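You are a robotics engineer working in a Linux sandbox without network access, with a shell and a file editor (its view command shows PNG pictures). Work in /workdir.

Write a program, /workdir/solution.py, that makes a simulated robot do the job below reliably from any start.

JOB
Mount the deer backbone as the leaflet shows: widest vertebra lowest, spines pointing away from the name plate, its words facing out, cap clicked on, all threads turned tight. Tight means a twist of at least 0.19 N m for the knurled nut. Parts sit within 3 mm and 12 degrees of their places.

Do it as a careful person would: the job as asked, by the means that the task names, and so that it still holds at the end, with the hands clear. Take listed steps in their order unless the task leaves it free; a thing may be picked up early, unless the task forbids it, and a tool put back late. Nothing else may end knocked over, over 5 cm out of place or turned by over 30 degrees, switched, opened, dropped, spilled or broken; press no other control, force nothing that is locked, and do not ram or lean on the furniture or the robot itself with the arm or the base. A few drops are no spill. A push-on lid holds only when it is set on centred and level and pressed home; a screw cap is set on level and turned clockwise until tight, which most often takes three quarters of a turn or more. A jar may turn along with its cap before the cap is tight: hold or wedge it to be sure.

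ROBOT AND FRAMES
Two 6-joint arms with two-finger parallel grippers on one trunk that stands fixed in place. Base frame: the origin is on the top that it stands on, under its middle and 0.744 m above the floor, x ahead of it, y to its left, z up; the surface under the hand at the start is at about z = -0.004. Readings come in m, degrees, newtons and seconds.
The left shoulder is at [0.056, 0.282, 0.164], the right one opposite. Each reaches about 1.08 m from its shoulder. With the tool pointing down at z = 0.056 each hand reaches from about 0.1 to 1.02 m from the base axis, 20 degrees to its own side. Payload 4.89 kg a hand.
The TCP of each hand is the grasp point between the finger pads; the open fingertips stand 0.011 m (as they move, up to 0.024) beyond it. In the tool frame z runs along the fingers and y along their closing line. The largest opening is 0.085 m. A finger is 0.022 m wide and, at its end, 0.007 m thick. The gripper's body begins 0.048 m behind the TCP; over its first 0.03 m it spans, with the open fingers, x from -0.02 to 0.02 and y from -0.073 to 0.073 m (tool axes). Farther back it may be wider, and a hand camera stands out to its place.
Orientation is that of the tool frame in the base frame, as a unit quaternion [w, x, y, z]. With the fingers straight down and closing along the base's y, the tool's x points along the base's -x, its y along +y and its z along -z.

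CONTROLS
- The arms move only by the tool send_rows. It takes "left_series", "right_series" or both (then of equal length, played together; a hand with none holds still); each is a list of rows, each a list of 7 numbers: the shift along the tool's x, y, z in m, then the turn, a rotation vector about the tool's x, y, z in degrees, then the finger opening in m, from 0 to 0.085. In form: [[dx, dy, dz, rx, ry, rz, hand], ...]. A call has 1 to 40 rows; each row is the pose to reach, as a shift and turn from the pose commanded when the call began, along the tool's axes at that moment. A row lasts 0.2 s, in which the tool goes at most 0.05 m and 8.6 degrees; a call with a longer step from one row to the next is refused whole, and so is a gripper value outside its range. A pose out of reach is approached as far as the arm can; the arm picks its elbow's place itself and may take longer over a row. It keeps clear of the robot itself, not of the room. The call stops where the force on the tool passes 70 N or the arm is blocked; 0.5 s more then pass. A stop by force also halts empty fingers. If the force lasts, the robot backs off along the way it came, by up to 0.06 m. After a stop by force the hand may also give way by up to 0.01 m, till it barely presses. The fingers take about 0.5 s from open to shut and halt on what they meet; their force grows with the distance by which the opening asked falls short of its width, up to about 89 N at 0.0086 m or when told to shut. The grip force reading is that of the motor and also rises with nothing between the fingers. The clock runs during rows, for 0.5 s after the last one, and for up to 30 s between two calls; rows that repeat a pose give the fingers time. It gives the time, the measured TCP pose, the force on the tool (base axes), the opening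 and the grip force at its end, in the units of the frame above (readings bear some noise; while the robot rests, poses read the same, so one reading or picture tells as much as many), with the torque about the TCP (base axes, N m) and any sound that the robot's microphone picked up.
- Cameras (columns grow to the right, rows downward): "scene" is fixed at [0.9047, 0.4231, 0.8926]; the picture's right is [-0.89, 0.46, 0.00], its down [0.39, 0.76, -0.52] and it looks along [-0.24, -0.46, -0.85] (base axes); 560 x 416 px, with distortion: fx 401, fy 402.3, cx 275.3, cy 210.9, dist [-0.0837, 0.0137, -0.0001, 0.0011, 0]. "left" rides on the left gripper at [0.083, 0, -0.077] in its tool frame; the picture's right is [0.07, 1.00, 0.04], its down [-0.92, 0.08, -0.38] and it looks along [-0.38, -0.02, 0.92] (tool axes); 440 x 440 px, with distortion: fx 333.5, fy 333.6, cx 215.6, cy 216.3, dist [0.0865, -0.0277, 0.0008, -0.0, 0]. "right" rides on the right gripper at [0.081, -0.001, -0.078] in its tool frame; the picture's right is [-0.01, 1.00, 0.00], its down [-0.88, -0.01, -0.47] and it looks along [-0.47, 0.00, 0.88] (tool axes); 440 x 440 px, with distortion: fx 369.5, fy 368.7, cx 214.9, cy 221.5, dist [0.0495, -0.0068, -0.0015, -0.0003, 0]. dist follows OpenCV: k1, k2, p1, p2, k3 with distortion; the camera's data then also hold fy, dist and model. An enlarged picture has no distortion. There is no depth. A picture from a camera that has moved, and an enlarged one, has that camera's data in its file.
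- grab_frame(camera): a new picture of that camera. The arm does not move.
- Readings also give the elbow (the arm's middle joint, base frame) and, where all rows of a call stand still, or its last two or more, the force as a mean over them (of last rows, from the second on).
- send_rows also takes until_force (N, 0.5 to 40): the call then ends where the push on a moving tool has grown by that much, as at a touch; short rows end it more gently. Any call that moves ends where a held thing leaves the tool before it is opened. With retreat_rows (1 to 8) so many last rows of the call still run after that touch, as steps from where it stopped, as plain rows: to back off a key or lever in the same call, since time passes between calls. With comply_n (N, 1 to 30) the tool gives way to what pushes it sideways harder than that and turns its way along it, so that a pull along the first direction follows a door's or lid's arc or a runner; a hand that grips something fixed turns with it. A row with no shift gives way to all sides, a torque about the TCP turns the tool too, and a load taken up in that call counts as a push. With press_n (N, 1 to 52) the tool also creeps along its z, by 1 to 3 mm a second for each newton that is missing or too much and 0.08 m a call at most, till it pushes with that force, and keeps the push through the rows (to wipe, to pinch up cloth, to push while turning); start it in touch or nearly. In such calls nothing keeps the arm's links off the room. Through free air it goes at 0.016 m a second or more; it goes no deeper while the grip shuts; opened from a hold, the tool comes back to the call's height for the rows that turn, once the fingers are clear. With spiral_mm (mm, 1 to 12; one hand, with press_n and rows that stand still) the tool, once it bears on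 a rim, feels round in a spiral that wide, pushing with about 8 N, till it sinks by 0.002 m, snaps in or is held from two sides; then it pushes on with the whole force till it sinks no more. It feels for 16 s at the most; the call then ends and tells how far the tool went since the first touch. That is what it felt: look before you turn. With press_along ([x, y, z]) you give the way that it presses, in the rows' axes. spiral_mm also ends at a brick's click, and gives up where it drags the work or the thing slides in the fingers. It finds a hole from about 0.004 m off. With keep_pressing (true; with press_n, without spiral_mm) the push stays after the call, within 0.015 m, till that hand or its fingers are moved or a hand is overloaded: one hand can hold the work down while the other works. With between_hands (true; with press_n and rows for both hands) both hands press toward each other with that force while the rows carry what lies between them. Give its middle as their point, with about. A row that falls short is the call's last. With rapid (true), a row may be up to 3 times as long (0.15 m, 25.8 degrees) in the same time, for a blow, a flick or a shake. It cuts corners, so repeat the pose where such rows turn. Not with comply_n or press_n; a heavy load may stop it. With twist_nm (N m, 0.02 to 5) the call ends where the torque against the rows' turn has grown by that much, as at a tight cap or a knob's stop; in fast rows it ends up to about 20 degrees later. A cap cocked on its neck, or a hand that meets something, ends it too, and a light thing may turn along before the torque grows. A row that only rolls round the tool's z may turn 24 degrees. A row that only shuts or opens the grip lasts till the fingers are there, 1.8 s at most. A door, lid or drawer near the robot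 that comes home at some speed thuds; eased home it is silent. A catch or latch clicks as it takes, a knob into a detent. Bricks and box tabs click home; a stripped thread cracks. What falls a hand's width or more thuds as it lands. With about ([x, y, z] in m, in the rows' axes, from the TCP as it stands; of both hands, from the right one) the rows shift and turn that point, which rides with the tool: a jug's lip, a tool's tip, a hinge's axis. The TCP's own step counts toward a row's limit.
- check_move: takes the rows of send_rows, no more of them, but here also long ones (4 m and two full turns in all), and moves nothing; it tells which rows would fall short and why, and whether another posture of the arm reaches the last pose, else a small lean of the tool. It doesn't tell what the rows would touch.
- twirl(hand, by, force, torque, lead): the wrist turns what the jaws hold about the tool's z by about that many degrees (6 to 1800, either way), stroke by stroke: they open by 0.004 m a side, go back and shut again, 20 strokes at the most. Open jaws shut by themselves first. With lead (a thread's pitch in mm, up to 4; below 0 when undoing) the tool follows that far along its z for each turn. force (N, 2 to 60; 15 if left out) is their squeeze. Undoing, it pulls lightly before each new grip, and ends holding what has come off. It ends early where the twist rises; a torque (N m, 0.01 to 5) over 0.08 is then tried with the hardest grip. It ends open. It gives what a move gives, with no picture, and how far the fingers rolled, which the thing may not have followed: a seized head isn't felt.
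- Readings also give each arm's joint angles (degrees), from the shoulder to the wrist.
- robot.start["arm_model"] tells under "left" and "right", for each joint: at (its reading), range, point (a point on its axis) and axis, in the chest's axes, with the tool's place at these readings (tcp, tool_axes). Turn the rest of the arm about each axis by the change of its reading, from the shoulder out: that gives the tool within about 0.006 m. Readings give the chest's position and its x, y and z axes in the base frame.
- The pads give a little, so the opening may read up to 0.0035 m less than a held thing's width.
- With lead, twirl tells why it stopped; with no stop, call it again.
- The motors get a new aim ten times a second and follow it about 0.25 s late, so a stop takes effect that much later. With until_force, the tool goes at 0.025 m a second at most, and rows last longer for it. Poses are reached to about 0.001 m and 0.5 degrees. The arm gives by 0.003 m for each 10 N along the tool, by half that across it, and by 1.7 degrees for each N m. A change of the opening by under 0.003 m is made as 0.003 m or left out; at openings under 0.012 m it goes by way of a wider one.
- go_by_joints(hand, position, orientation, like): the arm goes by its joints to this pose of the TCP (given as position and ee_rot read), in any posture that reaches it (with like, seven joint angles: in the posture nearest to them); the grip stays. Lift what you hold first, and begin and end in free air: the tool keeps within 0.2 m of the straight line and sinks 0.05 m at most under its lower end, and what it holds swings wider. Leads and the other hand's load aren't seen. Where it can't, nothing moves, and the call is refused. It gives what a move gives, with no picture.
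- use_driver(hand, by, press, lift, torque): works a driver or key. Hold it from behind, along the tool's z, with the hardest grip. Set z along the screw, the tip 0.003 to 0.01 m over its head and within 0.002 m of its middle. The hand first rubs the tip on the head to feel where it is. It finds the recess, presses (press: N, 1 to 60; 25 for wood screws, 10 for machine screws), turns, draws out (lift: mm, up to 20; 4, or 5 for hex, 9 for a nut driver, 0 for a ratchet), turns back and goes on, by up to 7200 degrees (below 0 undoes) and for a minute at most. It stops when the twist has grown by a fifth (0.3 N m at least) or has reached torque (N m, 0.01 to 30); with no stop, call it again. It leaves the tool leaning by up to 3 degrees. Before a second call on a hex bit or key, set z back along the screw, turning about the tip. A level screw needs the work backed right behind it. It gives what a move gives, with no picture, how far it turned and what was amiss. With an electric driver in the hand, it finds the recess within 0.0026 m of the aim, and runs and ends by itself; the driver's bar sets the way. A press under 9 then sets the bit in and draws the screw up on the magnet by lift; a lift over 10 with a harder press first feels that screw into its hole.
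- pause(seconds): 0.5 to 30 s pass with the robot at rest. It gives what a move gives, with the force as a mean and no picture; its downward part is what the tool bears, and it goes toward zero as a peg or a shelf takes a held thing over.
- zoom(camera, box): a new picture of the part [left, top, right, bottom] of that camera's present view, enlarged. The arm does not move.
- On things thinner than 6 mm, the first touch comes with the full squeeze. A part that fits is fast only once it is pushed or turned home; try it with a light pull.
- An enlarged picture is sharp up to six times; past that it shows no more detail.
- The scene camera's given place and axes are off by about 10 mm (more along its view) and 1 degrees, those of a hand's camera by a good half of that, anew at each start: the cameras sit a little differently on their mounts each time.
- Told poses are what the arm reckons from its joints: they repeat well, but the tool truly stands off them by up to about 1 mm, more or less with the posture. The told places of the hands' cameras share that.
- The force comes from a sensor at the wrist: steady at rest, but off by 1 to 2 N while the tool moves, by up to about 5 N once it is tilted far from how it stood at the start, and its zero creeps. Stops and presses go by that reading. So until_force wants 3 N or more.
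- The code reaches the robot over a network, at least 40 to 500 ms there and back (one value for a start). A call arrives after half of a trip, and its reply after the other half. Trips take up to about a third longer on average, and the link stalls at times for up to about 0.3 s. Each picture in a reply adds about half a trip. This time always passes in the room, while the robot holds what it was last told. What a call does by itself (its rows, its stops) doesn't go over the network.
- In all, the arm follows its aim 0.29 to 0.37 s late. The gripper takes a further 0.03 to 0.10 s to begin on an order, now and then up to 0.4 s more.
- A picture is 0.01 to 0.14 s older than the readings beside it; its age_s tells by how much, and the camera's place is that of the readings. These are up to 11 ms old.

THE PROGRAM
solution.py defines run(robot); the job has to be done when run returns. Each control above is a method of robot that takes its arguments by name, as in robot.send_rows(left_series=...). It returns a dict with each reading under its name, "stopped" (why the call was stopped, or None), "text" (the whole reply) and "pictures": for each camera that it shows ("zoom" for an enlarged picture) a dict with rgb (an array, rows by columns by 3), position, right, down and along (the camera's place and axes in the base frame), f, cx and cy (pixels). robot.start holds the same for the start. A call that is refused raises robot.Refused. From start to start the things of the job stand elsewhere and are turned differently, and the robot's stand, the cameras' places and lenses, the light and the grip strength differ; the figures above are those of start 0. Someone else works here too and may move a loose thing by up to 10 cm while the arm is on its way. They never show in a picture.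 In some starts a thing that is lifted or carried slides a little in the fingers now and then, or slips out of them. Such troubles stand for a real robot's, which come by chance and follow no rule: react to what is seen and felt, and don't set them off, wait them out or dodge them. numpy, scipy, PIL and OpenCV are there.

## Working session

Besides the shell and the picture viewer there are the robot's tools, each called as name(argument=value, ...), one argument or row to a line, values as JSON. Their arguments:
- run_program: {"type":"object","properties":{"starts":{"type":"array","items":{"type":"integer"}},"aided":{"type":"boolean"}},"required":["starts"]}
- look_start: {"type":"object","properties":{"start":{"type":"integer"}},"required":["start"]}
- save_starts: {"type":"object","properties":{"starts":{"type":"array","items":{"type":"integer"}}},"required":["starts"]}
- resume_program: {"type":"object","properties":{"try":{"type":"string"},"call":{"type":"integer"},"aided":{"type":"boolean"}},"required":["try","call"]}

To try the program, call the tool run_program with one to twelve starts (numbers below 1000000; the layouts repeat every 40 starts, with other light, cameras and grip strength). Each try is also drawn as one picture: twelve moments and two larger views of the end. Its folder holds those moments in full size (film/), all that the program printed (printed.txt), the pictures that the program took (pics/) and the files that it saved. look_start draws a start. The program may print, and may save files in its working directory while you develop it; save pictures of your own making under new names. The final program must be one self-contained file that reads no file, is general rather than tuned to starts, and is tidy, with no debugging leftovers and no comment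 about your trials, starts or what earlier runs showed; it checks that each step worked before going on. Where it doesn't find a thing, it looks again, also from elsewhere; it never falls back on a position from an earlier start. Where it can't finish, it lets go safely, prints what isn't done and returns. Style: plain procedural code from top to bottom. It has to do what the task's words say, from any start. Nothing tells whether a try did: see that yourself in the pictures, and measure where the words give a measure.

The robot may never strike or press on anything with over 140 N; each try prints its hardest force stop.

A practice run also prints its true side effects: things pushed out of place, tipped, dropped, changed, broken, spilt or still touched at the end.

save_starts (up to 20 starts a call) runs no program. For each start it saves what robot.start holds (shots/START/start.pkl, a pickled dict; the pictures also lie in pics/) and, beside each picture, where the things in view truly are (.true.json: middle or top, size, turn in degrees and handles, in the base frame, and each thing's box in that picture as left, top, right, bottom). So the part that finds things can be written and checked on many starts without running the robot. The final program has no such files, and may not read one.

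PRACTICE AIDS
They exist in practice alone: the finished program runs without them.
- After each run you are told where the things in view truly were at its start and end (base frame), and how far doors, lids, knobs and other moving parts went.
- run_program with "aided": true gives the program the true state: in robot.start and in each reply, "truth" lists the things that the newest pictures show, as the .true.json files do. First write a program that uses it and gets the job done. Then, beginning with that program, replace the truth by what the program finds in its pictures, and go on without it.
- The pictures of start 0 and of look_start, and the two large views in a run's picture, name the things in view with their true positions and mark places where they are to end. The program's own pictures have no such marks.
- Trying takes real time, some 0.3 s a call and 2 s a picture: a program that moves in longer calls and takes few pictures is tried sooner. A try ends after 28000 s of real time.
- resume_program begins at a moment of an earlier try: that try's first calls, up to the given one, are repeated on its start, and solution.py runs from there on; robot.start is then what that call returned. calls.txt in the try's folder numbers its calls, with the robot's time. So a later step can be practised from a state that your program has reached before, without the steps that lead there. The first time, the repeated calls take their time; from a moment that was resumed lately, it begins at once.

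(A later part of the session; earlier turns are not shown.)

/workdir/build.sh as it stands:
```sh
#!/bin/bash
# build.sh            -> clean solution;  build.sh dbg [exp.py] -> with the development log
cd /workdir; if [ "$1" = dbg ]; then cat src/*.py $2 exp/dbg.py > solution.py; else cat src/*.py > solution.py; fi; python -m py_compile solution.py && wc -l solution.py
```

View /workdir/tmp/m.png

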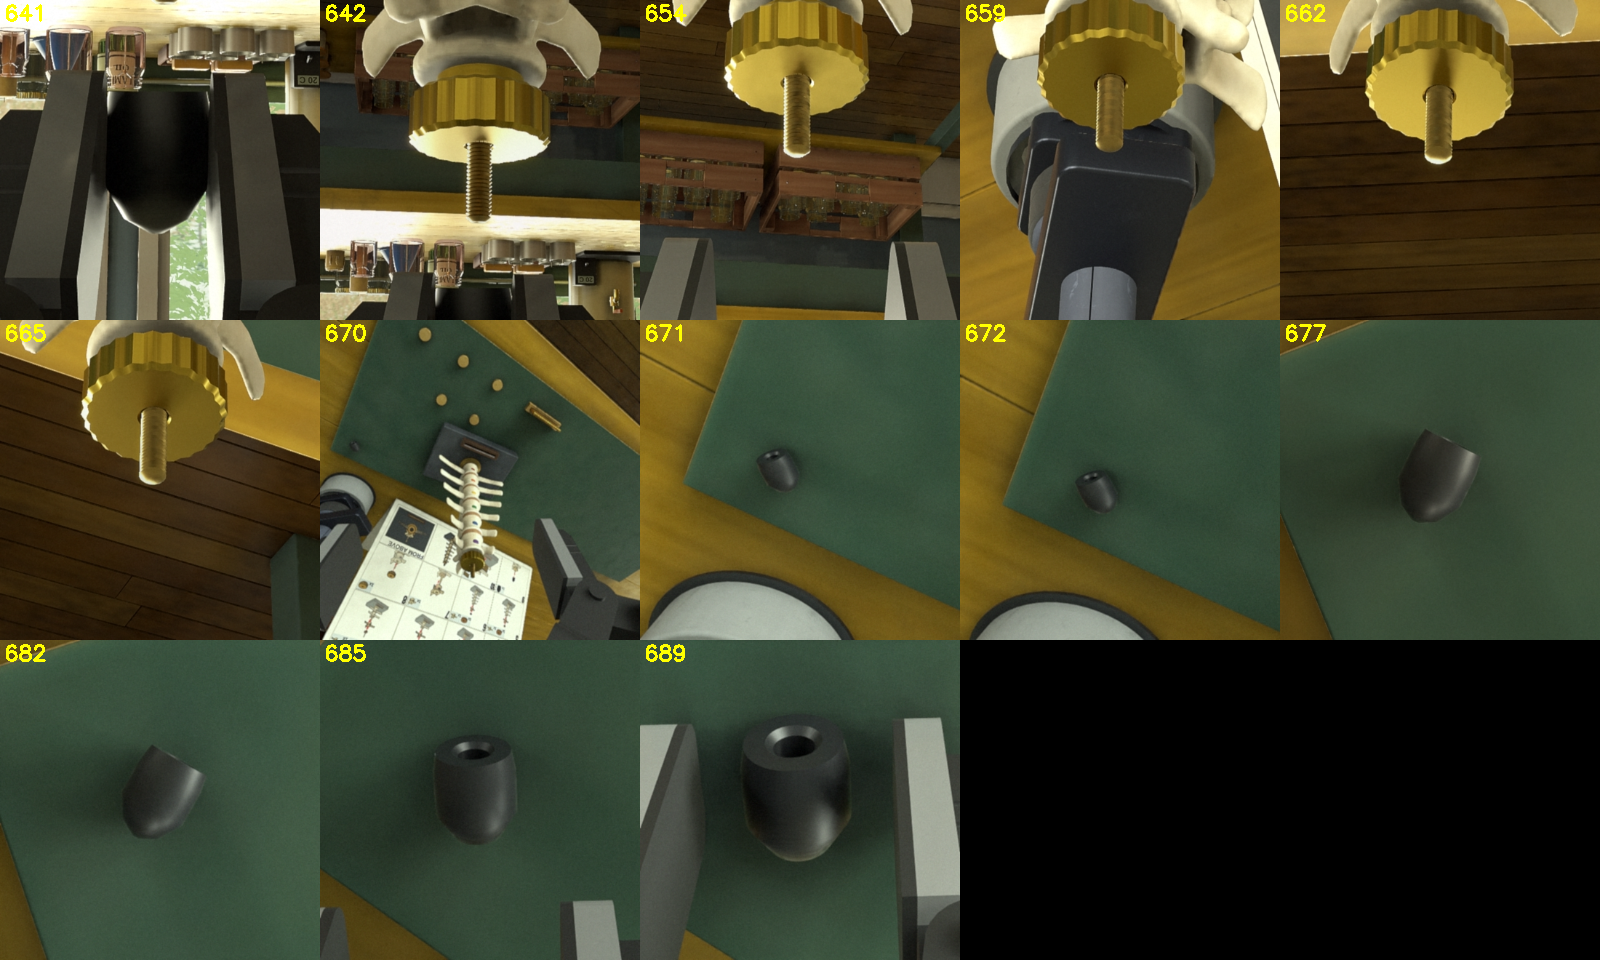

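```bash
cd /workdir && cp solution.py old/solution_src21_clean.py && ./build.sh dbg && cat src/b_things.py | sed -n 1,195p
```

```text
2604 solution.py
# ---------------------------------------------------------------- the things' shapes
# A shape is made of convex solids and of marks: loops on or just under a face, such as the rim of a bore.
# Sizes are nominal, in mm; the kit's true scale is measured on the stand. A part's frame lies at the lower end of
# its bore, z along the bore. Assembled, all frames share the stand's axes: spines along +y, slot and words toward -y.

BOARD_THICKNESS = 9 * MM
SLATE_TOP, COLLAR_TOP, ROD_TOP = 20.2 * MM, 30.5 * MM, 251.2 * MM
SLOT_Y, SLOT_TOP, SLOT_FLOOR = -42.3 * MM, 29.2 * MM, 21.5 * MM
PAST_SHOULDER = 35 * MM  # this far down the rod, a part is on its square
NUT_THREAD = 6 * MM  # the last of the nut's way, which it has to be turned
CAP_LOOSE = 7 * MM  # how far the cap goes on before it has to be pressed


def ring(radius, z, count=32):
    angles = np.arange(count) * 2 * np.pi / count
    return np.c_[radius * np.cos(angles), radius * np.sin(angles), np.full(count, z)]


def rectangle(width, depth, z, y=0):
    return np.array([[i * width / 2, y + j * depth / 2, z] for i, j in ((-1, -1), (1, -1), (1, 1), (-1, 1))])


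def block(width, depth, bottom, top, y=0):
    return np.vstack([rectangle(width, depth, bottom, y), rectangle(width, depth, top, y)])


def lathe(*profile):
    return np.vstack([ring(radius, z) for radius, z in profile])


def ball(centre, radii):
    return np.vstack([ring(np.cos(rise), np.sin(rise), 10) for rise in np.radians([-72, -36, 0, 36, 72])]) * radii + centre


def post(x, y, z, radius, half_height):
    """An upright spindle. The hull of two of them is a blade."""
    return np.vstack([ring(radius * girth, z + half_height * rise, 6)
                      for girth, rise in ((0.4, -1), (1, -0.6), (1, 0.6), (0.4, 1))]) + [x, y, 0]


def stand_shape():
    slate, collar, shoulder, top = 20.16, 30.50, 221.31, 251.19
    slot_y, slot_top, rod, tip, lip = -42.30, 29.24, 5.90, 2.51, 2.08
    solids = [block(147, 107.87, 0, slate), block(70.71, 13.61, slate, slot_top, slot_y),
              lathe((19.7, slate), (19.7, 24.69), (13.27, collar)),
              np.vstack([block(rod, rod, collar, shoulder), rectangle(3, 3, 223.11)]),
              lathe((tip, 220), (tip, top - 1), (tip - 0.5, top - 0.3), (1.2, top))]
    width, depth = 59.80, 3.41
    marks = [(rectangle(width + lip, depth + lip, slot_top, slot_y), EZ, 0), (rectangle(width, depth, slot_top - 1.01, slot_y), EZ, 1.5)]
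    return solids, marks


def disc_shape():
    radius, height, bore, rim = 12.31, 5.90, 4.55, 5.59
    marks = [(ring(rim, height), EZ, 0), (ring(bore, height - 1), EZ, 1), (ring(rim, 0), -EZ, 0), (ring(bore, 1), -EZ, 1)]
    return [lathe((radius, 0), (radius, height))], marks


def nut_shape():
    radius, face, boss, height, bore, rim = 13.79, 12.88, 3.71, 13.63, 2.77, 3.05
    wheel = lathe((face, boss), (radius, boss + 1), (radius, height - 1), (face, height))
    marks = [(ring(rim, height), EZ, 0), (ring(bore, height - 0.5), EZ, 1), (ring(bore + 1, 0), -EZ, 0), (ring(bore, 1), -EZ, 1)]
    return [wheel, lathe((8.5, 0), (8.5, boss))], marks


def cap_shape():
    return [lathe((6.63, 0), (7.30, 5), (7.31, 9), (6.73, 13), (4.01, 17), (0.5, 18.73))], []


def plate_shape():
    label = rectangle(55.17, 20.75, -1.5, 19.43)[:, [0, 2, 1]]
    return [block(58.43, 2.96, 0, 31.4)], [(label, -EY, 0)]


def holder_shape():
    return [block(70.7, 13.6, 0, 9)], []


def bone_shape(rank):
    height, reach, length = 29.42 - 0.98 * rank, 60.91 - 7.36 * rank, 39.07 + 0.97 * rank
    radius, face, waist, level = 13.51, 12.82, 9.21, height / 2
    body = [lathe((face, 0), (radius, 1.5), (radius, 3), (waist, 8)), lathe((waist, 2), (waist, height - 2)),
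            lathe((waist, height - 8), (radius, height - 3), (radius, height - 1.5), (face, height))]
    elbow = post(0.57 * reach + 4.31, -0.43, level - 0.22, 1.77, 4.81)
    corner, fork = post(8.54, 17.43, level + 0.11, 2.87, 7.55), post(0, 25.20, level + 0.92, 2.47, 6.85)
    half = [np.vstack([post(10, 4.86, level - 0.22, 3.12, 1.43), elbow]),
            np.vstack([elbow, post(reach, -7.81, level + 2.60, 1.45, 5.97)]),
            np.vstack([post(9.53, 8, level + 0.56, 1.87, 7.63), corner]), np.vstack([corner, fork]),
            ball([12.25, 21.05, level + 7.48], [3.94, 3.44, 3.54]), ball([6.53, 24.50, level - 7.31], [2.90, 2.51, 4.12])]
    spine = np.vstack([post(0, 25, level + 0.45, 2.07, 7.25), post(0, length, level + 0.80, 2.22, 7.58)])
    marks = [(rectangle(side, side, z), normal, depth) for side, depth in ((9.84, 0), (6.17, 1.5))
             for z, normal in ((height - depth, EZ), (depth, -EZ))]
    return body + half + [solid * [-1, 1, 1] for solid in half] + [spine], marks


def leaflet_shape():
    return [np.vstack([rectangle(420.00, 1, 1), rectangle(420.00, 1, 263.00, 150.00)])], []


def board_shape():
    return [block(823.5, 303.7, -0.1, 0)], []


def pedestal_shape():
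    return [lathe((7, -8), (7, 0))], []


# For each kind: its shape, how closely that follows the real thing, and the spacing of its obstacle points.
KINDS = {'stand': (stand_shape, 0.6 * MM, 8 * MM), 'bone': (bone_shape, 0.7 * MM, 5 * MM),
         'disc': (disc_shape, 0.4 * MM, 5 * MM), 'nut': (nut_shape, 0.5 * MM, 5 * MM),
         'cap': (cap_shape, 0.4 * MM, 4 * MM), 'plate': (plate_shape, 0.5 * MM, 6 * MM),
         'holder': (holder_shape, 0.6 * MM, 7 * MM), 'pedestal': (pedestal_shape, 0.6 * MM, 7 * MM),
         'leaflet': (leaflet_shape, 5 * MM, 20 * MM), 'board': (board_shape, 3 * MM, 50 * MM)}


def surface_points(triangles, spacing):
    points = [triangles.reshape(-1, 3)]
    for a, b, c in triangles[np.ptp(triangles, axis=1).max(1) > spacing]:
        points += [line(a, point, spacing / 2) for point in line(b, c, spacing / 2)]
    points = np.vstack(points)
    return points[np.unique(np.floor(points / spacing), axis=0, return_index=True)[1]]


@functools.cache
def shape(kind, *rank):
    """A shape's corners, the planes of its faces, its edges with their two faces each, and its marks."""
    builder, grain, spacing = KINDS[kind]
    solids, marks = builder(*rank)
    planes, firsts, edges, sides, triangles = [], [], [], [], []
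    for solid in solids:
        hull = ConvexHull(solid * MM)
        firsts.append(len(planes))
        for face, (corners, neighbours) in enumerate(zip(hull.simplices, hull.neighbors)):
            for corner, neighbour in enumerate(neighbours):
                if face < neighbour and hull.equations[face, :3] @ hull.equations[neighbour, :3] < 0.99999:
                    edges.append(hull.points[np.delete(corners, corner)])
                    sides.append((len(planes) + face, len(planes) + neighbour))
        planes.extend(hull.equations)
        triangles.extend(hull.points[hull.simplices])
    planes, sides, corners = np.array(planes), np.array(sides), np.vstack(solids) * MM
    low, high = corners.min(0), corners.max(0)
    bend = (planes[sides[:, 0], :3] * planes[sides[:, 1], :3]).sum(1)
    return {'solids': [solid * MM for solid in solids], 'planes': planes, 'firsts': firsts, 'edges': np.array(edges), 'sides': sides,
            'creases': (bend < 0.8) & (kind != 'bone'), 'size': high - low, 'middle': (low + high) / 2, 'grain': grain,
            'marks': [(np.stack([loop, np.roll(loop, 1, 0)], 1) * MM, normal, depth * MM) for loop, normal, depth in marks],
            'cloud': surface_points(np.array(triangles), spacing)}


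def shape_of(thing):
    return shape('bone', thing['rank']) if thing['kind'] == 'bone' else shape(thing['kind'])


def scale_of(thing):
    return 1.0 if thing['kind'] == 'leaflet' else state['scale']


def size(thing):
    return shape_of(thing)['size'] * scale_of(thing)


def middle(thing):
    """The middle of a thing's bounding box, in its own frame."""
    return shape_of(thing)['middle'] * scale_of(thing)


def centre(thing, pose=None):
    return carry(thing['pose'] if pose is None else pose, middle(thing))


def turned_over(thing, pose, axis=EY):
    """The pose after half a turn about one of the thing's axes, which leaves its outline much the same."""
    return pose @ shift(*middle(thing)) @ turn(axis, 180) @ shift(*-middle(thing))


def cloud_of(thing, pose):
    return balls(carry(pose, shape_of(thing)['cloud'] * scale_of(thing)), 0.0)


def placed(*but):
    """The things whose places are known, but for the board and those named."""
    return [thing for name, thing in things.items() if thing['pose'] is not None and name not in ('board', *but)]


def beyond(name, points):
    """How far outside the outline of the board or of the stand's slate the points lie; below zero within it."""
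    thing = things[name]
    return (np.abs(carry(inverse(thing['pose']), points)[..., :2]) - size(thing)[:2] / 2).max(-1)


def ground(points, margin=0.0):
    """The height of what lies under the points: the stand's slate, the board or the table."""
    on_slate = things['stand']['pose'] is not None and beyond('stand', points) < min(margin, MM)
    return state['board_z'] + np.where(on_slate, SLATE_TOP * state['scale'], -BOARD_THICKNESS * (beyond('board', points) > margin))
```

run_program(
  starts=[547],
  aided=true,
)

```text
start 547: the program ran to its end; ended at 2263 s after 1197 calls; force stops 0; side effects: none; picture: runs/052_start547/film.png
truly, at the start (base frame, m): slate specimen stand middle [0.267, 0.037, 0.135], turned 145.0 degrees; loin vertebra middle [0.616, -0.26, 0.022], turned 25.0 degrees; cork disc middle [0.343, 0.171, 0.018], turned -13.0 degrees; loin vertebra middle [0.525, 0.034, 0.021], turned 61.0 degrees; cork disc middle [0.29, 0.215, 0.018], turned 140.0 degrees; loin vertebra middle [0.573, -0.147, 0.021], turned 13.0 degrees; cork disc middle [0.248, 0.26, 0.018], turned 131.0 degrees; loin vertebra middle [0.733, -0.16, 0.02], turned -38.0 degrees; cork disc middle [0.294, 0.12, 0.018], turned -64.0 degrees; loin vertebra middle [0.423, -0.215, 0.02], turned -4.0 degrees; cork disc middle [0.246, 0.165, 0.018], turned -37.0 degrees; loin vertebra middle [0.335, -0.174, 0.019], turned 138.0 degrees; name plate middle [0.413, 0.102, 0.024], turned -43.0 degrees; knurled nut middle [0.431, -0.102, 0.014], turned -35.0 degrees; acorn cap middle [0.144, 0.122, 0.014], turned -12.0 degrees; backbone project board middle [0.43, -0.064, 0.007], turned 137.0 degrees
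truly, at the end (base frame, m): slate specimen stand middle [0.269, 0.036, 0.135], turned 145.0 degrees; loin vertebra middle [0.26, 0.024, 0.054], turned 144.0 degrees; cork disc middle [0.269, 0.036, 0.141], turned -49.0 degrees; loin vertebra middle [0.261, 0.024, 0.089], turned 145.0 degrees; cork disc middle [0.269, 0.036, 0.174], turned 96.0 degrees; loin vertebra middle [0.26, 0.024, 0.124], turned 143.0 degrees; cork disc middle [0.269, 0.036, 0.206], turned 116.0 degrees; loin vertebra middle [0.26, 0.023, 0.157], turned 144.0 degrees; loin vertebra middle [0.259, 0.023, 0.19], turned 144.0 degrees; loin vertebra middle [0.259, 0.023, 0.221], turned 144.0 degrees; name plate middle [0.456, -0.034, 0.008], turned -142.0 degrees; knurled nut middle [0.269, 0.036, 0.241], turned 18.0 degrees; acorn cap middle [0.269, 0.036, 0.264], turned 2.0 degrees; backbone leaflet middle [0.161, -0.25, 0.131], turned 132.0 degrees; backbone project board middle [0.43, -0.064, 0.007], turned 137.0 degrees
Trouble: the cap would not go on
Trouble: stopped in row 19 (left hand): the held thing left the tool; the commanded pose is now the measured one
Trouble: stopped in row 6 (right hand): the held thing left the tool; the commanded pose is now the measured one
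Trouble: the name plate did not come along
Not done: the name plate is not mounted
t 2263.4 calls 1197 views 296 cpu 820
```

```bash
cd /workdir; cp old/solution_src21_clean.py solution.py; L=runs/052_start547/log.txt; grep -n "try_mounting name\|try_mounting cap\|TROUBLE\|STUCK\|= make_plan\|move_leaflet\|= leaflet_refuge\|move_stand" $L | awk -F: '$1>1050' | cut -c1-230
```

```text
1111:  903.5 c551 try_mounting cap
1123:  909.6 c557     = make_plan {cost=3.2011 hand=right grasp={pose=<0.0 20.3 17.9 y90.0 l125.0> width=0.0149 gap=0.0279 cost=3.2000 final=True} spin=0} cpu 0.7
1133:  920.4 c562     = make_plan {cost=3.2012 hand=right grasp={pose=<0.0 20.3 17.9 y90.0 l125.0> width=0.0149 gap=0.0279 cost=3.2000 final=True} spin=0} cpu 0.7
1284: 1084.9 c675     TROUBLE the cap would not go on
1294: 1097.6 c681   TROUBLE the cap would not go on
1295: 1097.6 c681 try_mounting cap
1307: 1106.1 c687     = make_plan {cost=2.2549 hand=right grasp={pose=<0.0 17.4 14.9 y90.0 l110.0> width=0.0149 gap=0.0279 cost=0.3000 final=True} spin=80} cpu 0.6
1317: 1118.4 c692     = make_plan {cost=3.8581 hand=right grasp={pose=<0.0 20.7 16.1 y90.0 l110.0> width=0.0149 gap=0.0279 cost=1.9000 final=True} spin=80} cpu 1.1
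1397: 1178.4 c734 try_mounting name plate
1405: 1178.4 c734     = make_plan {cost=4.9162 hand=left grasp={pose=<-0.0 5.0 34.7 y90.0 l155.0> width=0.0595 gap=0.0725 cost=0.0000 final=False} rest=<456.1 -34.1 8.7 y150.0 l0.0>} cpu 6.6
1417: 1196.2 c739     = make_plan {cost=4.9101 hand=left grasp={pose=<-0.0 5.0 34.7 y90.0 l155.0> width=0.0595 gap=0.0725 cost=0.0000 final=False} rest=<456.1 -34.1 8.7 y150.0 l0.0>} cpu 6.0
1436: 1229.1 c753     TROUBLE stopped in row 19 (left hand): the held thing left the tool; the commanded pose is now the measured one
1439: 1231.8 c755   TROUBLE stopped in row 19 (left hand): the held thing left the tool; the commanded pose is now the measured one
1453: 1237.1 c761 try_mounting name plate
1469: 1237.1 c761     = make_plan {cost=17.5753 hand=right grasp={pose=<-0.0 17.8 16.6 y-26.6 l90.0> width=0.0595 gap=0.0725 cost=3.4000 final=False} rest=<464.9 -47.4 10.2 y-146.2 l90.0>} cpu 1.8
1471: 1237.1 c761     = leaflet_refuge <258.8 -157.4 -0.3 y132.0 l0.0> cpu 0.7
1472: 1237.1 c761   move_leaflet <258.8 -157.4 -0.3 y132.0 l0.0>
1490: 1280.1 c779     = move_leaflet None cpu 2.4
1496: 1280.1 c779 try_mounting name plate
1512: 1280.1 c779     = make_plan {cost=14.5753 hand=right grasp={pose=<-0.0 17.8 16.6 y-26.6 l90.0> width=0.0595 gap=0.0725 cost=3.4000 final=False} rest=<464.9 -47.4 10.2 y-146.2 l90.0>} cpu 1.5
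1532: 1290.5 c784     = make_plan {cost=13.6192 hand=right grasp={pose=<-0.0 17.8 16.6 y-26.6 l90.0> width=0.0595 gap=0.0725 cost=3.4000 final=False} rest=<455.0 -18.2 10.2 y3.8 l90.0>} cpu 1.4
1566: 1325.2 c803 try_mounting name plate
1577: 1325.2 c803     = make_plan {cost=16.8060 hand=right grasp={pose=<-0.0 19.6 34.8 y90.0 l148.0> width=0.0595 gap=0.0725 cost=8.0500 final=False} rest=<456.1 -36.6 9.0 y0.0 l9.0>} cpu 1.1
1579: 1325.2 c803     = leaflet_refuge None cpu 0.1
1585: 1325.2 c803 try_mounting name plate
1601: 1325.2 c803     = make_plan {cost=13.6796 hand=right grasp={pose=<-0.0 17.8 16.6 y-26.6 l90.0> width=0.0595 gap=0.0725 cost=3.4000 final=False} rest=<455.0 -18.2 10.2 y3.8 l90.0>} cpu 13.3
1621: 1346.5 c808     = make_plan {cost=13.6809 hand=right grasp={pose=<-0.0 17.8 16.6 y-26.6 l90.0> width=0.0595 gap=0.0725 cost=3.4000 final=False} rest=<454.9 -18.2 10.2 y4.0 l90.0>} cpu 13.7
1665: 1398.3 c835 try_mounting name plate
1676: 1398.3 c835     = make_plan {cost=12.0476 hand=left grasp={pose=<-0.0 16.9 30.9 y-90.0 l125.0> width=0.0595 gap=0.0725 cost=4.2000 final=False} rest=<453.9 -35.4 9.0 y-60.0 l9.0>} cpu 1.3
1695: 1413.0 c838     = make_plan {cost=13.4665 hand=left grasp={pose=<-0.0 17.8 16.6 y-26.6 l90.0> width=0.0595 gap=0.0725 cost=3.4000 final=False} rest=<465.0 -47.4 10.2 y-146.0 l90.0>} cpu 4.9
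1729: 1451.0 c857 try_mounting name plate
1745: 1451.0 c857     = make_plan {cost=13.4254 hand=left grasp={pose=<-0.0 17.8 16.6 y-26.6 l90.0> width=0.0595 gap=0.0725 cost=3.4000 final=False} rest=<465.0 -47.4 10.2 y-146.0 l90.0>} cpu 4.5
1764: 1458.9 c860     = make_plan {cost=13.4248 hand=left grasp={pose=<-0.0 17.8 16.6 y-26.6 l90.0> width=0.0595 gap=0.0725 cost=3.4000 final=False} rest=<465.1 -47.4 10.2 y-145.8 l90.0>} cpu 4.5
1798: 1494.1 c879 try_mounting name plate
1814: 1494.1 c879     = make_plan {cost=13.4248 hand=left grasp={pose=<-0.0 17.8 16.6 y-26.6 l90.0> width=0.0595 gap=0.0725 cost=3.4000 final=False} rest=<465.1 -47.4 10.2 y-145.8 l90.0>} cpu 4.7
1833: 1502.3 c882     = make_plan {cost=13.4241 hand=left grasp={pose=<-0.0 17.8 16.6 y-26.6 l90.0> width=0.0595 gap=0.0725 cost=3.4000 final=False} rest=<465.1 -47.3 10.2 y-145.5 l90.0>} cpu 4.6
1867: 1536.3 c901 try_mounting name plate
1883: 1536.3 c901     = make_plan {cost=13.4242 hand=left grasp={pose=<-0.0 17.8 16.6 y-26.6 l90.0> width=0.0595 gap=0.0725 cost=3.4000 final=False} rest=<465.1 -47.3 10.2 y-145.5 l90.0>} cpu 4.4
1902: 1544.1 c904     = make_plan {cost=13.4243 hand=left grasp={pose=<-0.0 17.8 16.6 y-26.6 l90.0> width=0.0595 gap=0.0725 cost=3.4000 final=False} rest=<465.1 -47.3 10.2 y-145.6 l90.0>} cpu 4.4
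1936: 1578.7 c923 try_mounting name plate
1952: 1578.7 c923     = make_plan {cost=13.4243 hand=left grasp={pose=<-0.0 17.8 16.6 y-26.6 l90.0> width=0.0595 gap=0.0725 cost=3.4000 final=False} rest=<465.1 -47.3 10.2 y-145.6 l90.0>} cpu 4.5
1971: 1586.6 c926     = make_plan {cost=13.4248 hand=left grasp={pose=<-0.0 17.8 16.6 y-26.6 l90.0> width=0.0595 gap=0.0725 cost=3.4000 final=False} rest=<465.0 -47.4 10.2 y-145.8 l90.0>} cpu 4.4
2030: 1648.3 c961 try_mounting name plate
2041: 1648.3 c961     = make_plan {cost=15.2502 hand=right grasp={pose=<-0.0 13.7 38.5 y90.0 l148.0> width=0.0595 gap=0.0725 cost=6.3000 final=False} rest=<456.1 -31.6 9.0 y180.0 l9.0>} cpu 1.1
2043: 1648.3 c961     = leaflet_refuge None cpu 118.2
2049: 1648.3 c961 try_mounting name plate
2065: 1648.3 c961     = make_plan None cpu 11.4
2085: 1691.7 c966     = make_plan {cost=13.7786 hand=right grasp={pose=<-0.0 17.8 16.6 y-26.6 l90.0> width=0.0595 gap=0.0725 cost=3.4000 final=False} rest=<454.8 -18.2 10.2 y4.5 l90.0>} cpu 1.7
2105: 1717.6 c980     TROUBLE stopped in row 6 (right hand): the held thing left the tool; the commanded pose is now the measured one
2108: 1720.2 c982   TROUBLE stopped in row 6 (right hand): the held thing left the tool; the commanded pose is now the measured one
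2123: 1728.3 c990 try_mounting name plate
2139: 1728.3 c990     = make_plan {cost=15.2108 hand=left grasp={pose=<-0.0 17.8 16.6 y-26.6 l90.0> width=0.0595 gap=0.0725 cost=3.4000 final=False} rest=<454.4 -18.2 10.2 y5.9 l90.0>} cpu 13.1
2159: 1757.1 c995     = make_plan {cost=13.7551 hand=left grasp={pose=<-0.0 17.8 16.6 y-26.6 l90.0> width=0.0595 gap=0.0725 cost=3.4000 final=False} rest=<465.4 -47.1 10.2 y-144.1 l90.0>} cpu 12.0
2194: 1810.7 c1015try_mounting name plate
2210: 1810.7 c1015    = make_plan {cost=13.4209 hand=left grasp={pose=<-0.0 17.8 16.6 y-26.6 l90.0> width=0.0595 gap=0.0725 cost=3.4000 final=False} rest=<465.4 -47.1 10.2 y-144.1 l90.0>} cpu 10.1
2229: 1824.5 c1018    = make_plan {cost=13.4207 hand=left grasp={pose=<-0.0 17.8 16.6 y-26.6 l90.0> width=0.0595 gap=0.0725 cost=3.4000 final=False} rest=<465.4 -47.1 10.2 y-144.1 l90.0>} cpu 11.5
2263: 1866.4 c1037try_mounting name plate
2279: 1866.4 c1037    = make_plan {cost=13.4208 hand=left grasp={pose=<-0.0 17.8 16.6 y-26.6 l90.0> width=0.0595 gap=0.0725 cost=3.4000 final=False} rest=<465.4 -47.1 10.2 y-144.1 l90.0>} cpu 11.8
2298: 1881.8 c1040    = make_plan {cost=13.4167 hand=left grasp={pose=<-0.0 17.8 16.6 y-26.6 l90.0> width=0.0595 gap=0.0725 cost=3.4000 final=False} rest=<465.8 -46.8 10.2 y-142.3 l90.0>} cpu 11.8
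2357: 1951.5 c1076try_mounting name plate
2368: 1951.5 c1076    = make_plan {cost=11.5273 hand=right grasp={pose=<-0.0 15.4 35.4 y90.0 l148.0> width=0.0595 gap=0.0725 cost=2.8500 final=False} rest=<456.1 -31.6 9.0 y180.0 l9.0>} cpu 0.9
2370: 1951.5 c1076    = leaflet_refuge None cpu 112.2
2376: 1951.5 c1076try_mounting name plate
2392: 1951.5 c1076    = make_plan None cpu 0.6
2412: 1994.2 c1081    = make_plan {cost=16.8119 hand=right grasp={pose=<-0.0 17.8 16.6 y-26.6 l90.0> width=0.0595 gap=0.0725 cost=3.4000 final=False} rest=<453.9 -18.3 10.2 y7.8 l90.0>} cpu 2.0
2446: 2027.8 c1100try_mounting name plate
2462: 2027.8 c1100    = make_plan {cost=15.2370 hand=left grasp={pose=<-0.0 17.8 16.6 y-26.6 l90.0> width=0.0595 gap=0.0725 cost=3.4000 final=False} rest=<453.9 -18.3 10.2 y7.8 l90.0>} cpu 11.9
2482: 2048.1 c1105    = make_plan {cost=13.7616 hand=left grasp={pose=<-0.0 17.8 16.6 y-26.6 l90.0> width=0.0595 gap=0.0725 cost=3.4000 final=False} rest=<465.9 -46.8 10.2 y-142.2 l90.0>} cpu 12.2
2516: 2099.6 c1124try_mounting name plate
2532: 2099.6 c1124    = make_plan {cost=13.4165 hand=left grasp={pose=<-0.0 17.8 16.6 y-26.6 l90.0> width=0.0595 gap=0.0725 cost=3.4000 final=False} rest=<465.9 -46.8 10.2 y-142.2 l90.0>} cpu 11.9
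2551: 2114.6 c1127    = make_plan {cost=13.4168 hand=left grasp={pose=<-0.0 17.8 16.6 y-26.6 l90.0> width=0.0595 gap=0.0725 cost=3.4000 final=False} rest=<465.8 -46.8 10.2 y-142.3 l90.0>} cpu 12.4
2585: 2157.7 c1146try_mounting name plate
2601: 2157.7 c1146    = make_plan {cost=13.4167 hand=left grasp={pose=<-0.0 17.8 16.6 y-26.6 l90.0> width=0.0595 gap=0.0725 cost=3.4000 final=False} rest=<465.8 -46.8 10.2 y-142.3 l90.0>} cpu 11.7
2620: 2172.5 c1149    = make_plan {cost=13.4171 hand=left grasp={pose=<-0.0 17.8 16.6 y-26.6 l90.0> width=0.0595 gap=0.0725 cost=3.4000 final=False} rest=<465.8 -46.8 10.2 y-142.4 l90.0>} cpu 11.8
2637: 2203.6 c1161    TROUBLE the name plate did not come along
2640: 2206.2 c1163  TROUBLE the name plate did not come along
2649: 2214.9 c1171  move_leaflet <231.5 -186.6 -0.3 y132.0 l0.0>
2669: 2254.3 c1193    = move_leaflet None cpu 8.3
```

```bash
cd /workdir && L=runs/052_start547/log.txt; sed -n '1134,1200p' $L | cut -c1-200; echo ...; sed -n '1330,1362p' $L | cut -c1-200
```

```text
  920.4 c562   pick_up right cap {pose=<0.0 20.3 17.9 y90.0 l125.0> width=0.0149 gap=0.0279 cost=3.2000 final=True} view172
  923.8 c564     . r 3  <146.4 129.4 95.7 y-102.8 l145.0> g27.9/28.0 G 0.1 F [-1.2, 0.8, 1.6] Q 0.1    
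  923.8 c565     fit cap [172, 173] <142.5 112.4 15.2 y167.4 l90.0> -> <142.5 112.4 15.5 y167.6 l89.8> [0.78 0.77]
  923.8 c565     fit cap [172, 173] <142.5 112.4 15.6 y167.6 l90.0> -> <142.5 112.4 15.7 y167.5 l90.0> [0.78 0.78]
  925.8 c566     . r 4  <146.6 130.3 70.3 y-102.9 l145.1> g27.9/28.0 G 0.1 F [-1.3, 0.2, 2.3] Q 0.09    
  928.2 c567     . r 8 {'until_force': 4} <146.6 130.0 41.2 y-102.3 l145.0> g27.9/28.0 G 0.2 F [-1.5, 0.4, 1.8] Q 0.11    
  929.9 c568     . r 4 {'until_force': 4} <146.7 130.0 36.3 y-102.3 l145.0> g27.9/28.0 G 0.0 F [-1.2, 0.3, 2.0] Q 0.08    
  929.9 c568     measure_hold right cap <3.0 0.4 27.2 y90.2 l125.0>
  929.9 c569       fit cap [174] <3.0 0.4 27.2 y90.2 l125.0> -> <2.7 0.6 27.6 y89.9 l125.4> [0.77]
  929.9 c569       fit cap [174] <2.7 0.6 27.6 y89.9 l125.4> -> <2.7 0.6 27.6 y90.2 l125.4> [0.77]
  929.9 c569       = measure_hold <2.7 0.6 27.6 y90.2 l125.4> cpu 0.1
  931.5 c570     . r 1  <146.1 129.9 36.0 y-102.5 l145.0> g9.9/14.8 G 32.9 F [-1.5, 0.1, 1.8] Q 0.11    
  933.1 c571     . r 4  <145.9 130.0 96.6 y-102.5 l145.0> g9.9/14.8 G 32.5 F [-1.4, 0.7, 0.2] Q 0.12    
  933.1 c571     = pick_up <2.7 0.0 27.5 y90.2 l125.0> cpu 0.7
  933.1 c571   insert right cap {pose=<0.0 20.3 17.9 y90.0 l125.0> width=0.0149 gap=0.0279 cost=3.2000 final=True} <2.7 0.0 27.5 y90.2 l125.0> 0
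  933.1 c571     line_up right cap <2.7 0.0 27.5 y90.2 l125.0> 0
  935.6 c573       . l 5  <295.6 191.6 663.8 y74.9 l179.7> g85.0/85.3 G 0.0 F [0.6, -1.1, -1.1] Q 0.0    
  939.7 c575       . r 15  <255.9 18.5 296.4 y-125.1 l125.1> g9.9/14.8 G 33.4 F [-0.4, -1.7, -0.8] Q 0.08    
  939.7 c575       measure_hold right cap <2.7 0.0 27.5 y90.2 l125.0>
  939.7 c576         fit cap [175] <2.7 0.0 27.5 y90.2 l125.0> -> <1.6 -0.2 29.3 y89.5 l127.2> [0.68]
  939.7 c576         fit cap [175] <1.6 -0.2 29.3 y89.5 l127.2> -> <1.2 -0.2 29.7 y89.0 l127.8> [0.68]
  939.7 c576         = measure_hold <1.2 -0.2 29.7 y89.0 l127.8> cpu 0.1
  939.7 c576       measure_nut right [[cap <270.0 37.5 278.4 y145.8 l2.8>]]
  939.7 c577         fit nut [176] <268.5 34.9 234.6 y143.9 l0.0> -> <268.3 35.4 234.0 y143.9 l0.0> [0.64]
  939.7 c577         = measure_nut -0.0006 cpu 0.1
  939.7 c577       = line_up [<254.3 17.5 283.1 y-127.8 l127.8> <1.2 -0.2 29.7 y89.0 l127.8>] cpu 0.8
  939.7 c577     thread right cap {pose=<0.0 20.3 17.9 y90.0 l125.0> width=0.0149 gap=0.0279 cost=3.2000 final=True} <1.2 -0.2 29.7 y89.0 l127.8> <254.3 17.5 283.1 y-127.8 l127.8> 0.0010
  941.3 c578       . r 1  <255.0 17.9 295.4 y-127.5 l127.8> g9.9/14.8 G 33.0 F [-0.1, -1.8, -0.6] Q 0.1    
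  942.5 c579       . r 2  <253.5 17.9 285.6 y-127.5 l127.8> g9.9/14.8 G 32.9 F [-0.3, -1.8, -0.6] Q 0.09    
  943.6 c580       . r 1  <254.5 17.8 285.3 y-127.5 l127.7> g9.9/14.8 G 32.9 F [-0.5, -2.2, -0.7] Q 0.09    
  944.6 c581       . r 1  <254.5 16.8 285.5 y-127.5 l127.8> g9.9/14.8 G 33.0 F [-0.2, -2.0, -0.9] Q 0.1    
  945.6 c582       . r 1  <254.5 16.8 285.4 y-127.5 l127.8> g9.9/14.8 G 33.1 F [-0.3, -1.8, -0.7] Q 0.08    
  946.6 c583       . r 1  <254.5 17.9 285.3 y-127.5 l127.8> g9.9/14.8 G 33.1 F [-0.2, -1.9, -0.8] Q 0.09    
  947.7 c584       . r 1  <254.5 17.9 285.3 y-127.5 l127.8> g9.9/14.8 G 33.2 F [-0.1, -1.9, -0.9] Q 0.11    
  950.2 c585       . r 11 {'until_force': 6} <253.6 18.0 282.6 y-127.9 l127.6> g9.9/14.8 G 32.8 F [0.0, -1.9, 0.2] Q 0.11  stopped in row 9 (right hand): the force on the tool changed by as muc  
  951.2 c586       . r 1  <255.9 16.4 284.7 y-128.2 l128.0> g9.9/14.8 G 32.9 F [-0.7, -1.8, -0.8] Q 0.04    
  953.8 c587       . r 10 {'until_force': 6} <255.3 18.6 281.3 y-128.1 l127.5> g9.9/14.8 G 33.1 F [-0.6, -1.4, -0.2] Q 0.11  stopped in row 9 (right hand): the force on the tool changed by as muc  
  954.8 c588       . r 1  <253.2 16.5 283.5 y-127.9 l128.1> g9.9/14.8 G 32.6 F [0.1, -1.6, -1.1] Q 0.1    
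  957.0 c589       . r 9 {'until_force': 6} <253.3 16.8 282.9 y-127.9 l128.1> g9.9/14.8 G 32.5 F [0.1, -1.7, 0.2] Q 0.11  stopped in row 8 (right hand): the force on the tool changed by as muc  
  958.1 c590       . r 1  <254.3 16.7 284.8 y-127.3 l127.9> g9.9/14.8 G 32.5 F [0.0, -1.8, -0.9] Q 0.1    
  960.4 c591       . r 10 {'until_force': 6} <254.4 16.6 282.6 y-127.1 l127.6> g9.9/14.8 G 33.1 F [-0.1, -1.8, 0.0] Q 0.09  stopped in row 8 (right hand): the force on the tool changed by as muc  
  961.4 c592       . r 1  <254.6 18.3 284.8 y-128.4 l128.2> g9.9/14.8 G 33.0 F [-0.8, -2.4, -1.1] Q 0.08    
  964.1 c593       . r 10 {'until_force': 6} <255.3 19.3 280.9 y-128.3 l127.7> g9.9/14.8 G 32.7 F [-0.1, -2.3, 0.1] Q 0.1  stopped in row 10 (right hand): the force on the tool changed by as mu  
  965.1 c594       . r 1  <253.2 16.0 283.5 y-127.6 l128.2> g9.9/14.8 G 32.7 F [0.0, -1.7, -1.0] Q 0.09    
  967.0 c595       . r 8 {'until_force': 6} <253.2 15.8 282.8 y-127.4 l128.0> g9.9/14.8 G 33.0 F [-0.6, -1.6, -0.3] Q 0.04  stopped in row 6 (right hand): the force on the tool changed by as muc  
  968.1 c596       . r 1  <255.0 18.4 285.4 y-127.8 l127.7> g9.9/14.8 G 32.5 F [-0.6, -2.6, -0.9] Q 0.11    
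  970.9 c597       . r 11 {'until_force': 6} <255.7 18.8 279.9 y-127.8 l127.6> g9.9/14.8 G 33.5 F [1.2, 0.2, -1.7] Q 0.1  stopped in row 11 (right hand): the force on the tool changed by as mu  
  971.9 c598       . r 1  <252.6 16.2 282.9 y-127.9 l127.9> g9.9/14.8 G 32.9 F [0.2, -2.1, -1.0] Q 0.16    
  973.7 c599       . r 7 {'until_force': 6} <252.3 16.7 282.8 y-128.0 l128.0> g9.9/14.8 G 32.8 F [0.2, -2.0, -0.1] Q 0.16  stopped in row 6 (right hand): the force on the tool changed by as muc  
  973.7 c599       = thread False cpu 0.1
  975.7 c600     . r 6  <252.6 16.8 302.5 y-128.0 l128.1> g9.9/14.8 G 33.1 F [0.1, -1.5, -1.5] Q 0.09    
  975.7 c600     line_up right cap <1.2 -0.2 29.7 y89.0 l127.8> 0
  977.5 c602       . r 2  <254.6 17.5 297.2 y-127.8 l127.6> g9.9/14.8 G 33.0 F [-0.4, -2.0, -0.9] Q 0.08    
  977.5 c602       measure_hold right cap <1.2 -0.2 29.7 y89.0 l127.8>
  977.5 c603         fit cap [177] <1.2 -0.2 29.7 y89.0 l127.8> -> <1.2 -0.0 29.1 y87.4 l126.7> [0.64]
  977.5 c603         fit cap [177] <1.2 -0.0 29.1 y87.4 l126.7> -> <0.3 0.2 30.1 y89.1 l128.0> [0.61]
  977.5 c603         = measure_hold <0.3 0.2 30.1 y89.1 l128.0> cpu 0.1
  977.5 c603       measure_nut right [[cap <268.8 36.4 278.6 y145.0 l1.1>]]
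  977.5 c604         fit nut [178] <268.3 35.4 234.6 y143.9 l0.0> -> <268.2 35.6 234.3 y143.9 l0.0> [0.68]
  977.5 c604         = measure_nut -0.0003 cpu 0.1
  977.5 c604       = line_up [<253.4 17.2 283.0 y-127.6 l128.0> <0.3 0.2 30.1 y89.1 l128.0>] cpu 0.5
  977.5 c604     thread right cap {pose=<0.0 20.3 17.9 y90.0 l125.0> width=0.0149 gap=0.0279 cost=3.2000 final=True} <0.3 0.2 30.1 y89.1 l128.0> <253.4 17.2 283.0 y-127.6 l128.0> 0.0013
  979.2 c605       . r 1  <253.2 16.7 295.3 y-127.6 l128.2> g9.9/14.8 G 32.9 F [0.0, -1.9, -0.4] Q 0.13    
  980.4 c606       . r 2  <253.2 16.6 285.8 y-127.6 l128.2> g9.9/14.8 G 32.7 F [-0.4, -1.7, -0.6] Q 0.07    
  981.4 c607       . r 1  <253.2 17.9 285.5 y-127.6 l128.2> g9.9/14.8 G 33.2 F [-0.5, -1.6, -0.6] Q 0.05    
  982.5 c608       . r 1  <254.1 17.5 285.5 y-127.6 l128.2> g9.9/14.8 G 32.9 F [-0.6, -2.0, -0.8] Q 0.08    
  983.5 c609       . r 1  <253.4 17.0 285.5 y-127.6 l128.2> g9.9/14.8 G 32.9 F [-0.1, -1.9, -0.6] Q 0.11    
...
 1131.5 c701     . r 4  <401.5 -143.4 98.5 y-92.9 l160.0> g9.9/14.0 G 24.8 F [-1.3, 0.5, 0.0] Q 0.04    
 1131.5 c701     = pick_up <7.0 0.0 27.0 y90.0 l110.1> cpu 0.8
 1131.5 c701   insert right cap {pose=<0.0 20.7 16.1 y90.0 l110.0> width=0.0149 gap=0.0279 cost=1.9000 final=True} <7.0 0.0 27.0 y90.0 l110.1> 80
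 1131.5 c701     line_up right cap <7.0 0.0 27.0 y90.0 l110.1> 80
 1136.4 c703       . r 16  <283.8 18.8 294.4 y-45.7 l110.4> g9.9/14.0 G 24.3 F [0.5, -2.1, 0.2] Q -0.13    
 1136.4 c703       measure_hold right cap <7.0 0.0 27.0 y90.0 l110.1>
 1136.4 c704         fit cap [188] <7.0 0.0 27.0 y90.0 l110.1> -> <6.4 -0.7 29.5 y87.6 l112.7> [0.59]
 1136.4 c704         fit cap [188] <6.4 -0.7 29.5 y87.6 l112.7> -> <6.3 -0.7 29.6 y88.0 l112.7> [0.6]
 1136.4 c704         = measure_hold <6.3 -0.7 29.6 y88.0 l112.7> cpu 0.1
 1136.4 c704       measure_nut right [[cap <266.6 37.8 278.2 y-135.5 l3.1>]]
 1136.4 c705         fit nut [189] <268.0 35.5 234.6 y143.9 l0.0> -> <268.2 36.4 233.6 y143.9 l0.0> [0.75]
 1136.4 c705         = measure_nut -0.0010 cpu 0.1
 1136.4 c705       = line_up [<285.2 18.1 280.8 y-51.3 l112.7> <6.3 -0.7 29.6 y88.0 l112.7>] cpu 0.8
 1136.4 c705     thread right cap {pose=<0.0 20.7 16.1 y90.0 l110.0> width=0.0149 gap=0.0279 cost=1.9000 final=True} <6.3 -0.7 29.6 y88.0 l112.7> <285.2 18.1 280.8 y-51.3 l112.7> 0.0010
 1138.0 c706       . r 1  <285.1 17.8 293.2 y-51.5 l112.6> g9.9/14.0 G 24.7 F [0.6, -1.3, -0.2] Q -0.05    
 1139.2 c707       . r 2  <285.0 17.7 283.0 y-51.5 l112.6> g9.9/14.0 G 25.5 F [0.8, -1.9, 0.0] Q -0.1    
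 1140.2 c708       . r 1  <285.1 18.9 283.2 y-51.5 l112.6> g9.9/14.0 G 24.5 F [0.4, -1.9, -0.1] Q -0.12    
 1141.3 c709       . r 1  <284.8 17.8 283.2 y-51.5 l112.6> g9.9/14.0 G 25.0 F [0.4, -1.6, -0.5] Q -0.09    
 1142.3 c710       . r 1  <284.8 17.8 283.2 y-51.5 l112.6> g9.9/14.0 G 24.6 F [0.8, -1.6, -0.5] Q -0.05    
 1143.3 c711       . r 1  <285.8 18.2 283.0 y-51.5 l112.6> g9.9/14.0 G 24.8 F [0.2, -1.6, 0.0] Q -0.12    
 1144.3 c712       . r 1  <285.9 18.1 283.0 y-51.5 l112.6> g9.9/14.0 G 24.7 F [0.5, -1.8, -0.2] Q -0.11    
 1147.3 c713       . r 11 {'until_force': 6} <285.0 18.3 274.8 y-51.5 l112.6> g9.9/14.0 G 25.0 F [0.9, -1.8, 0.3] Q -0.07    
 1149.1 c714       . r 4 {'until_force': 6} <285.3 18.6 272.4 y-51.0 l112.7> g9.9/14.0 G 24.7 F [0.3, -1.9, 4.6] Q -0.07    
 1150.7 c715       . r 1  <285.4 18.6 272.4 y-51.0 l112.7> g27.9/28.0 G 0.1 F [0.5, -1.9, 0.4] Q -0.12    
 1150.7 c715       = thread True cpu 0.0
 1151.9 c716     . r 2  <285.1 18.5 299.9 y-50.9 l112.8> g27.9/28.0 G 0.0 F [0.7, -1.6, -0.9] Q -0.08    
 1151.9 c716     = insert None cpu 0.8
 1151.9 c716   is_seated right cap
 1151.9 c717     fit cap [190] <268.2 36.4 257.4 y143.9 l0.0> -> <268.9 35.7 255.5 y144.6 l0.2> [0.66]
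 1151.9 c717     = is_seated True cpu 0.2
 1151.9 c717   = try_mounting None cpu 8.0
 1151.9 c717 click_cap
 1151.9 c717   look_for stand
```

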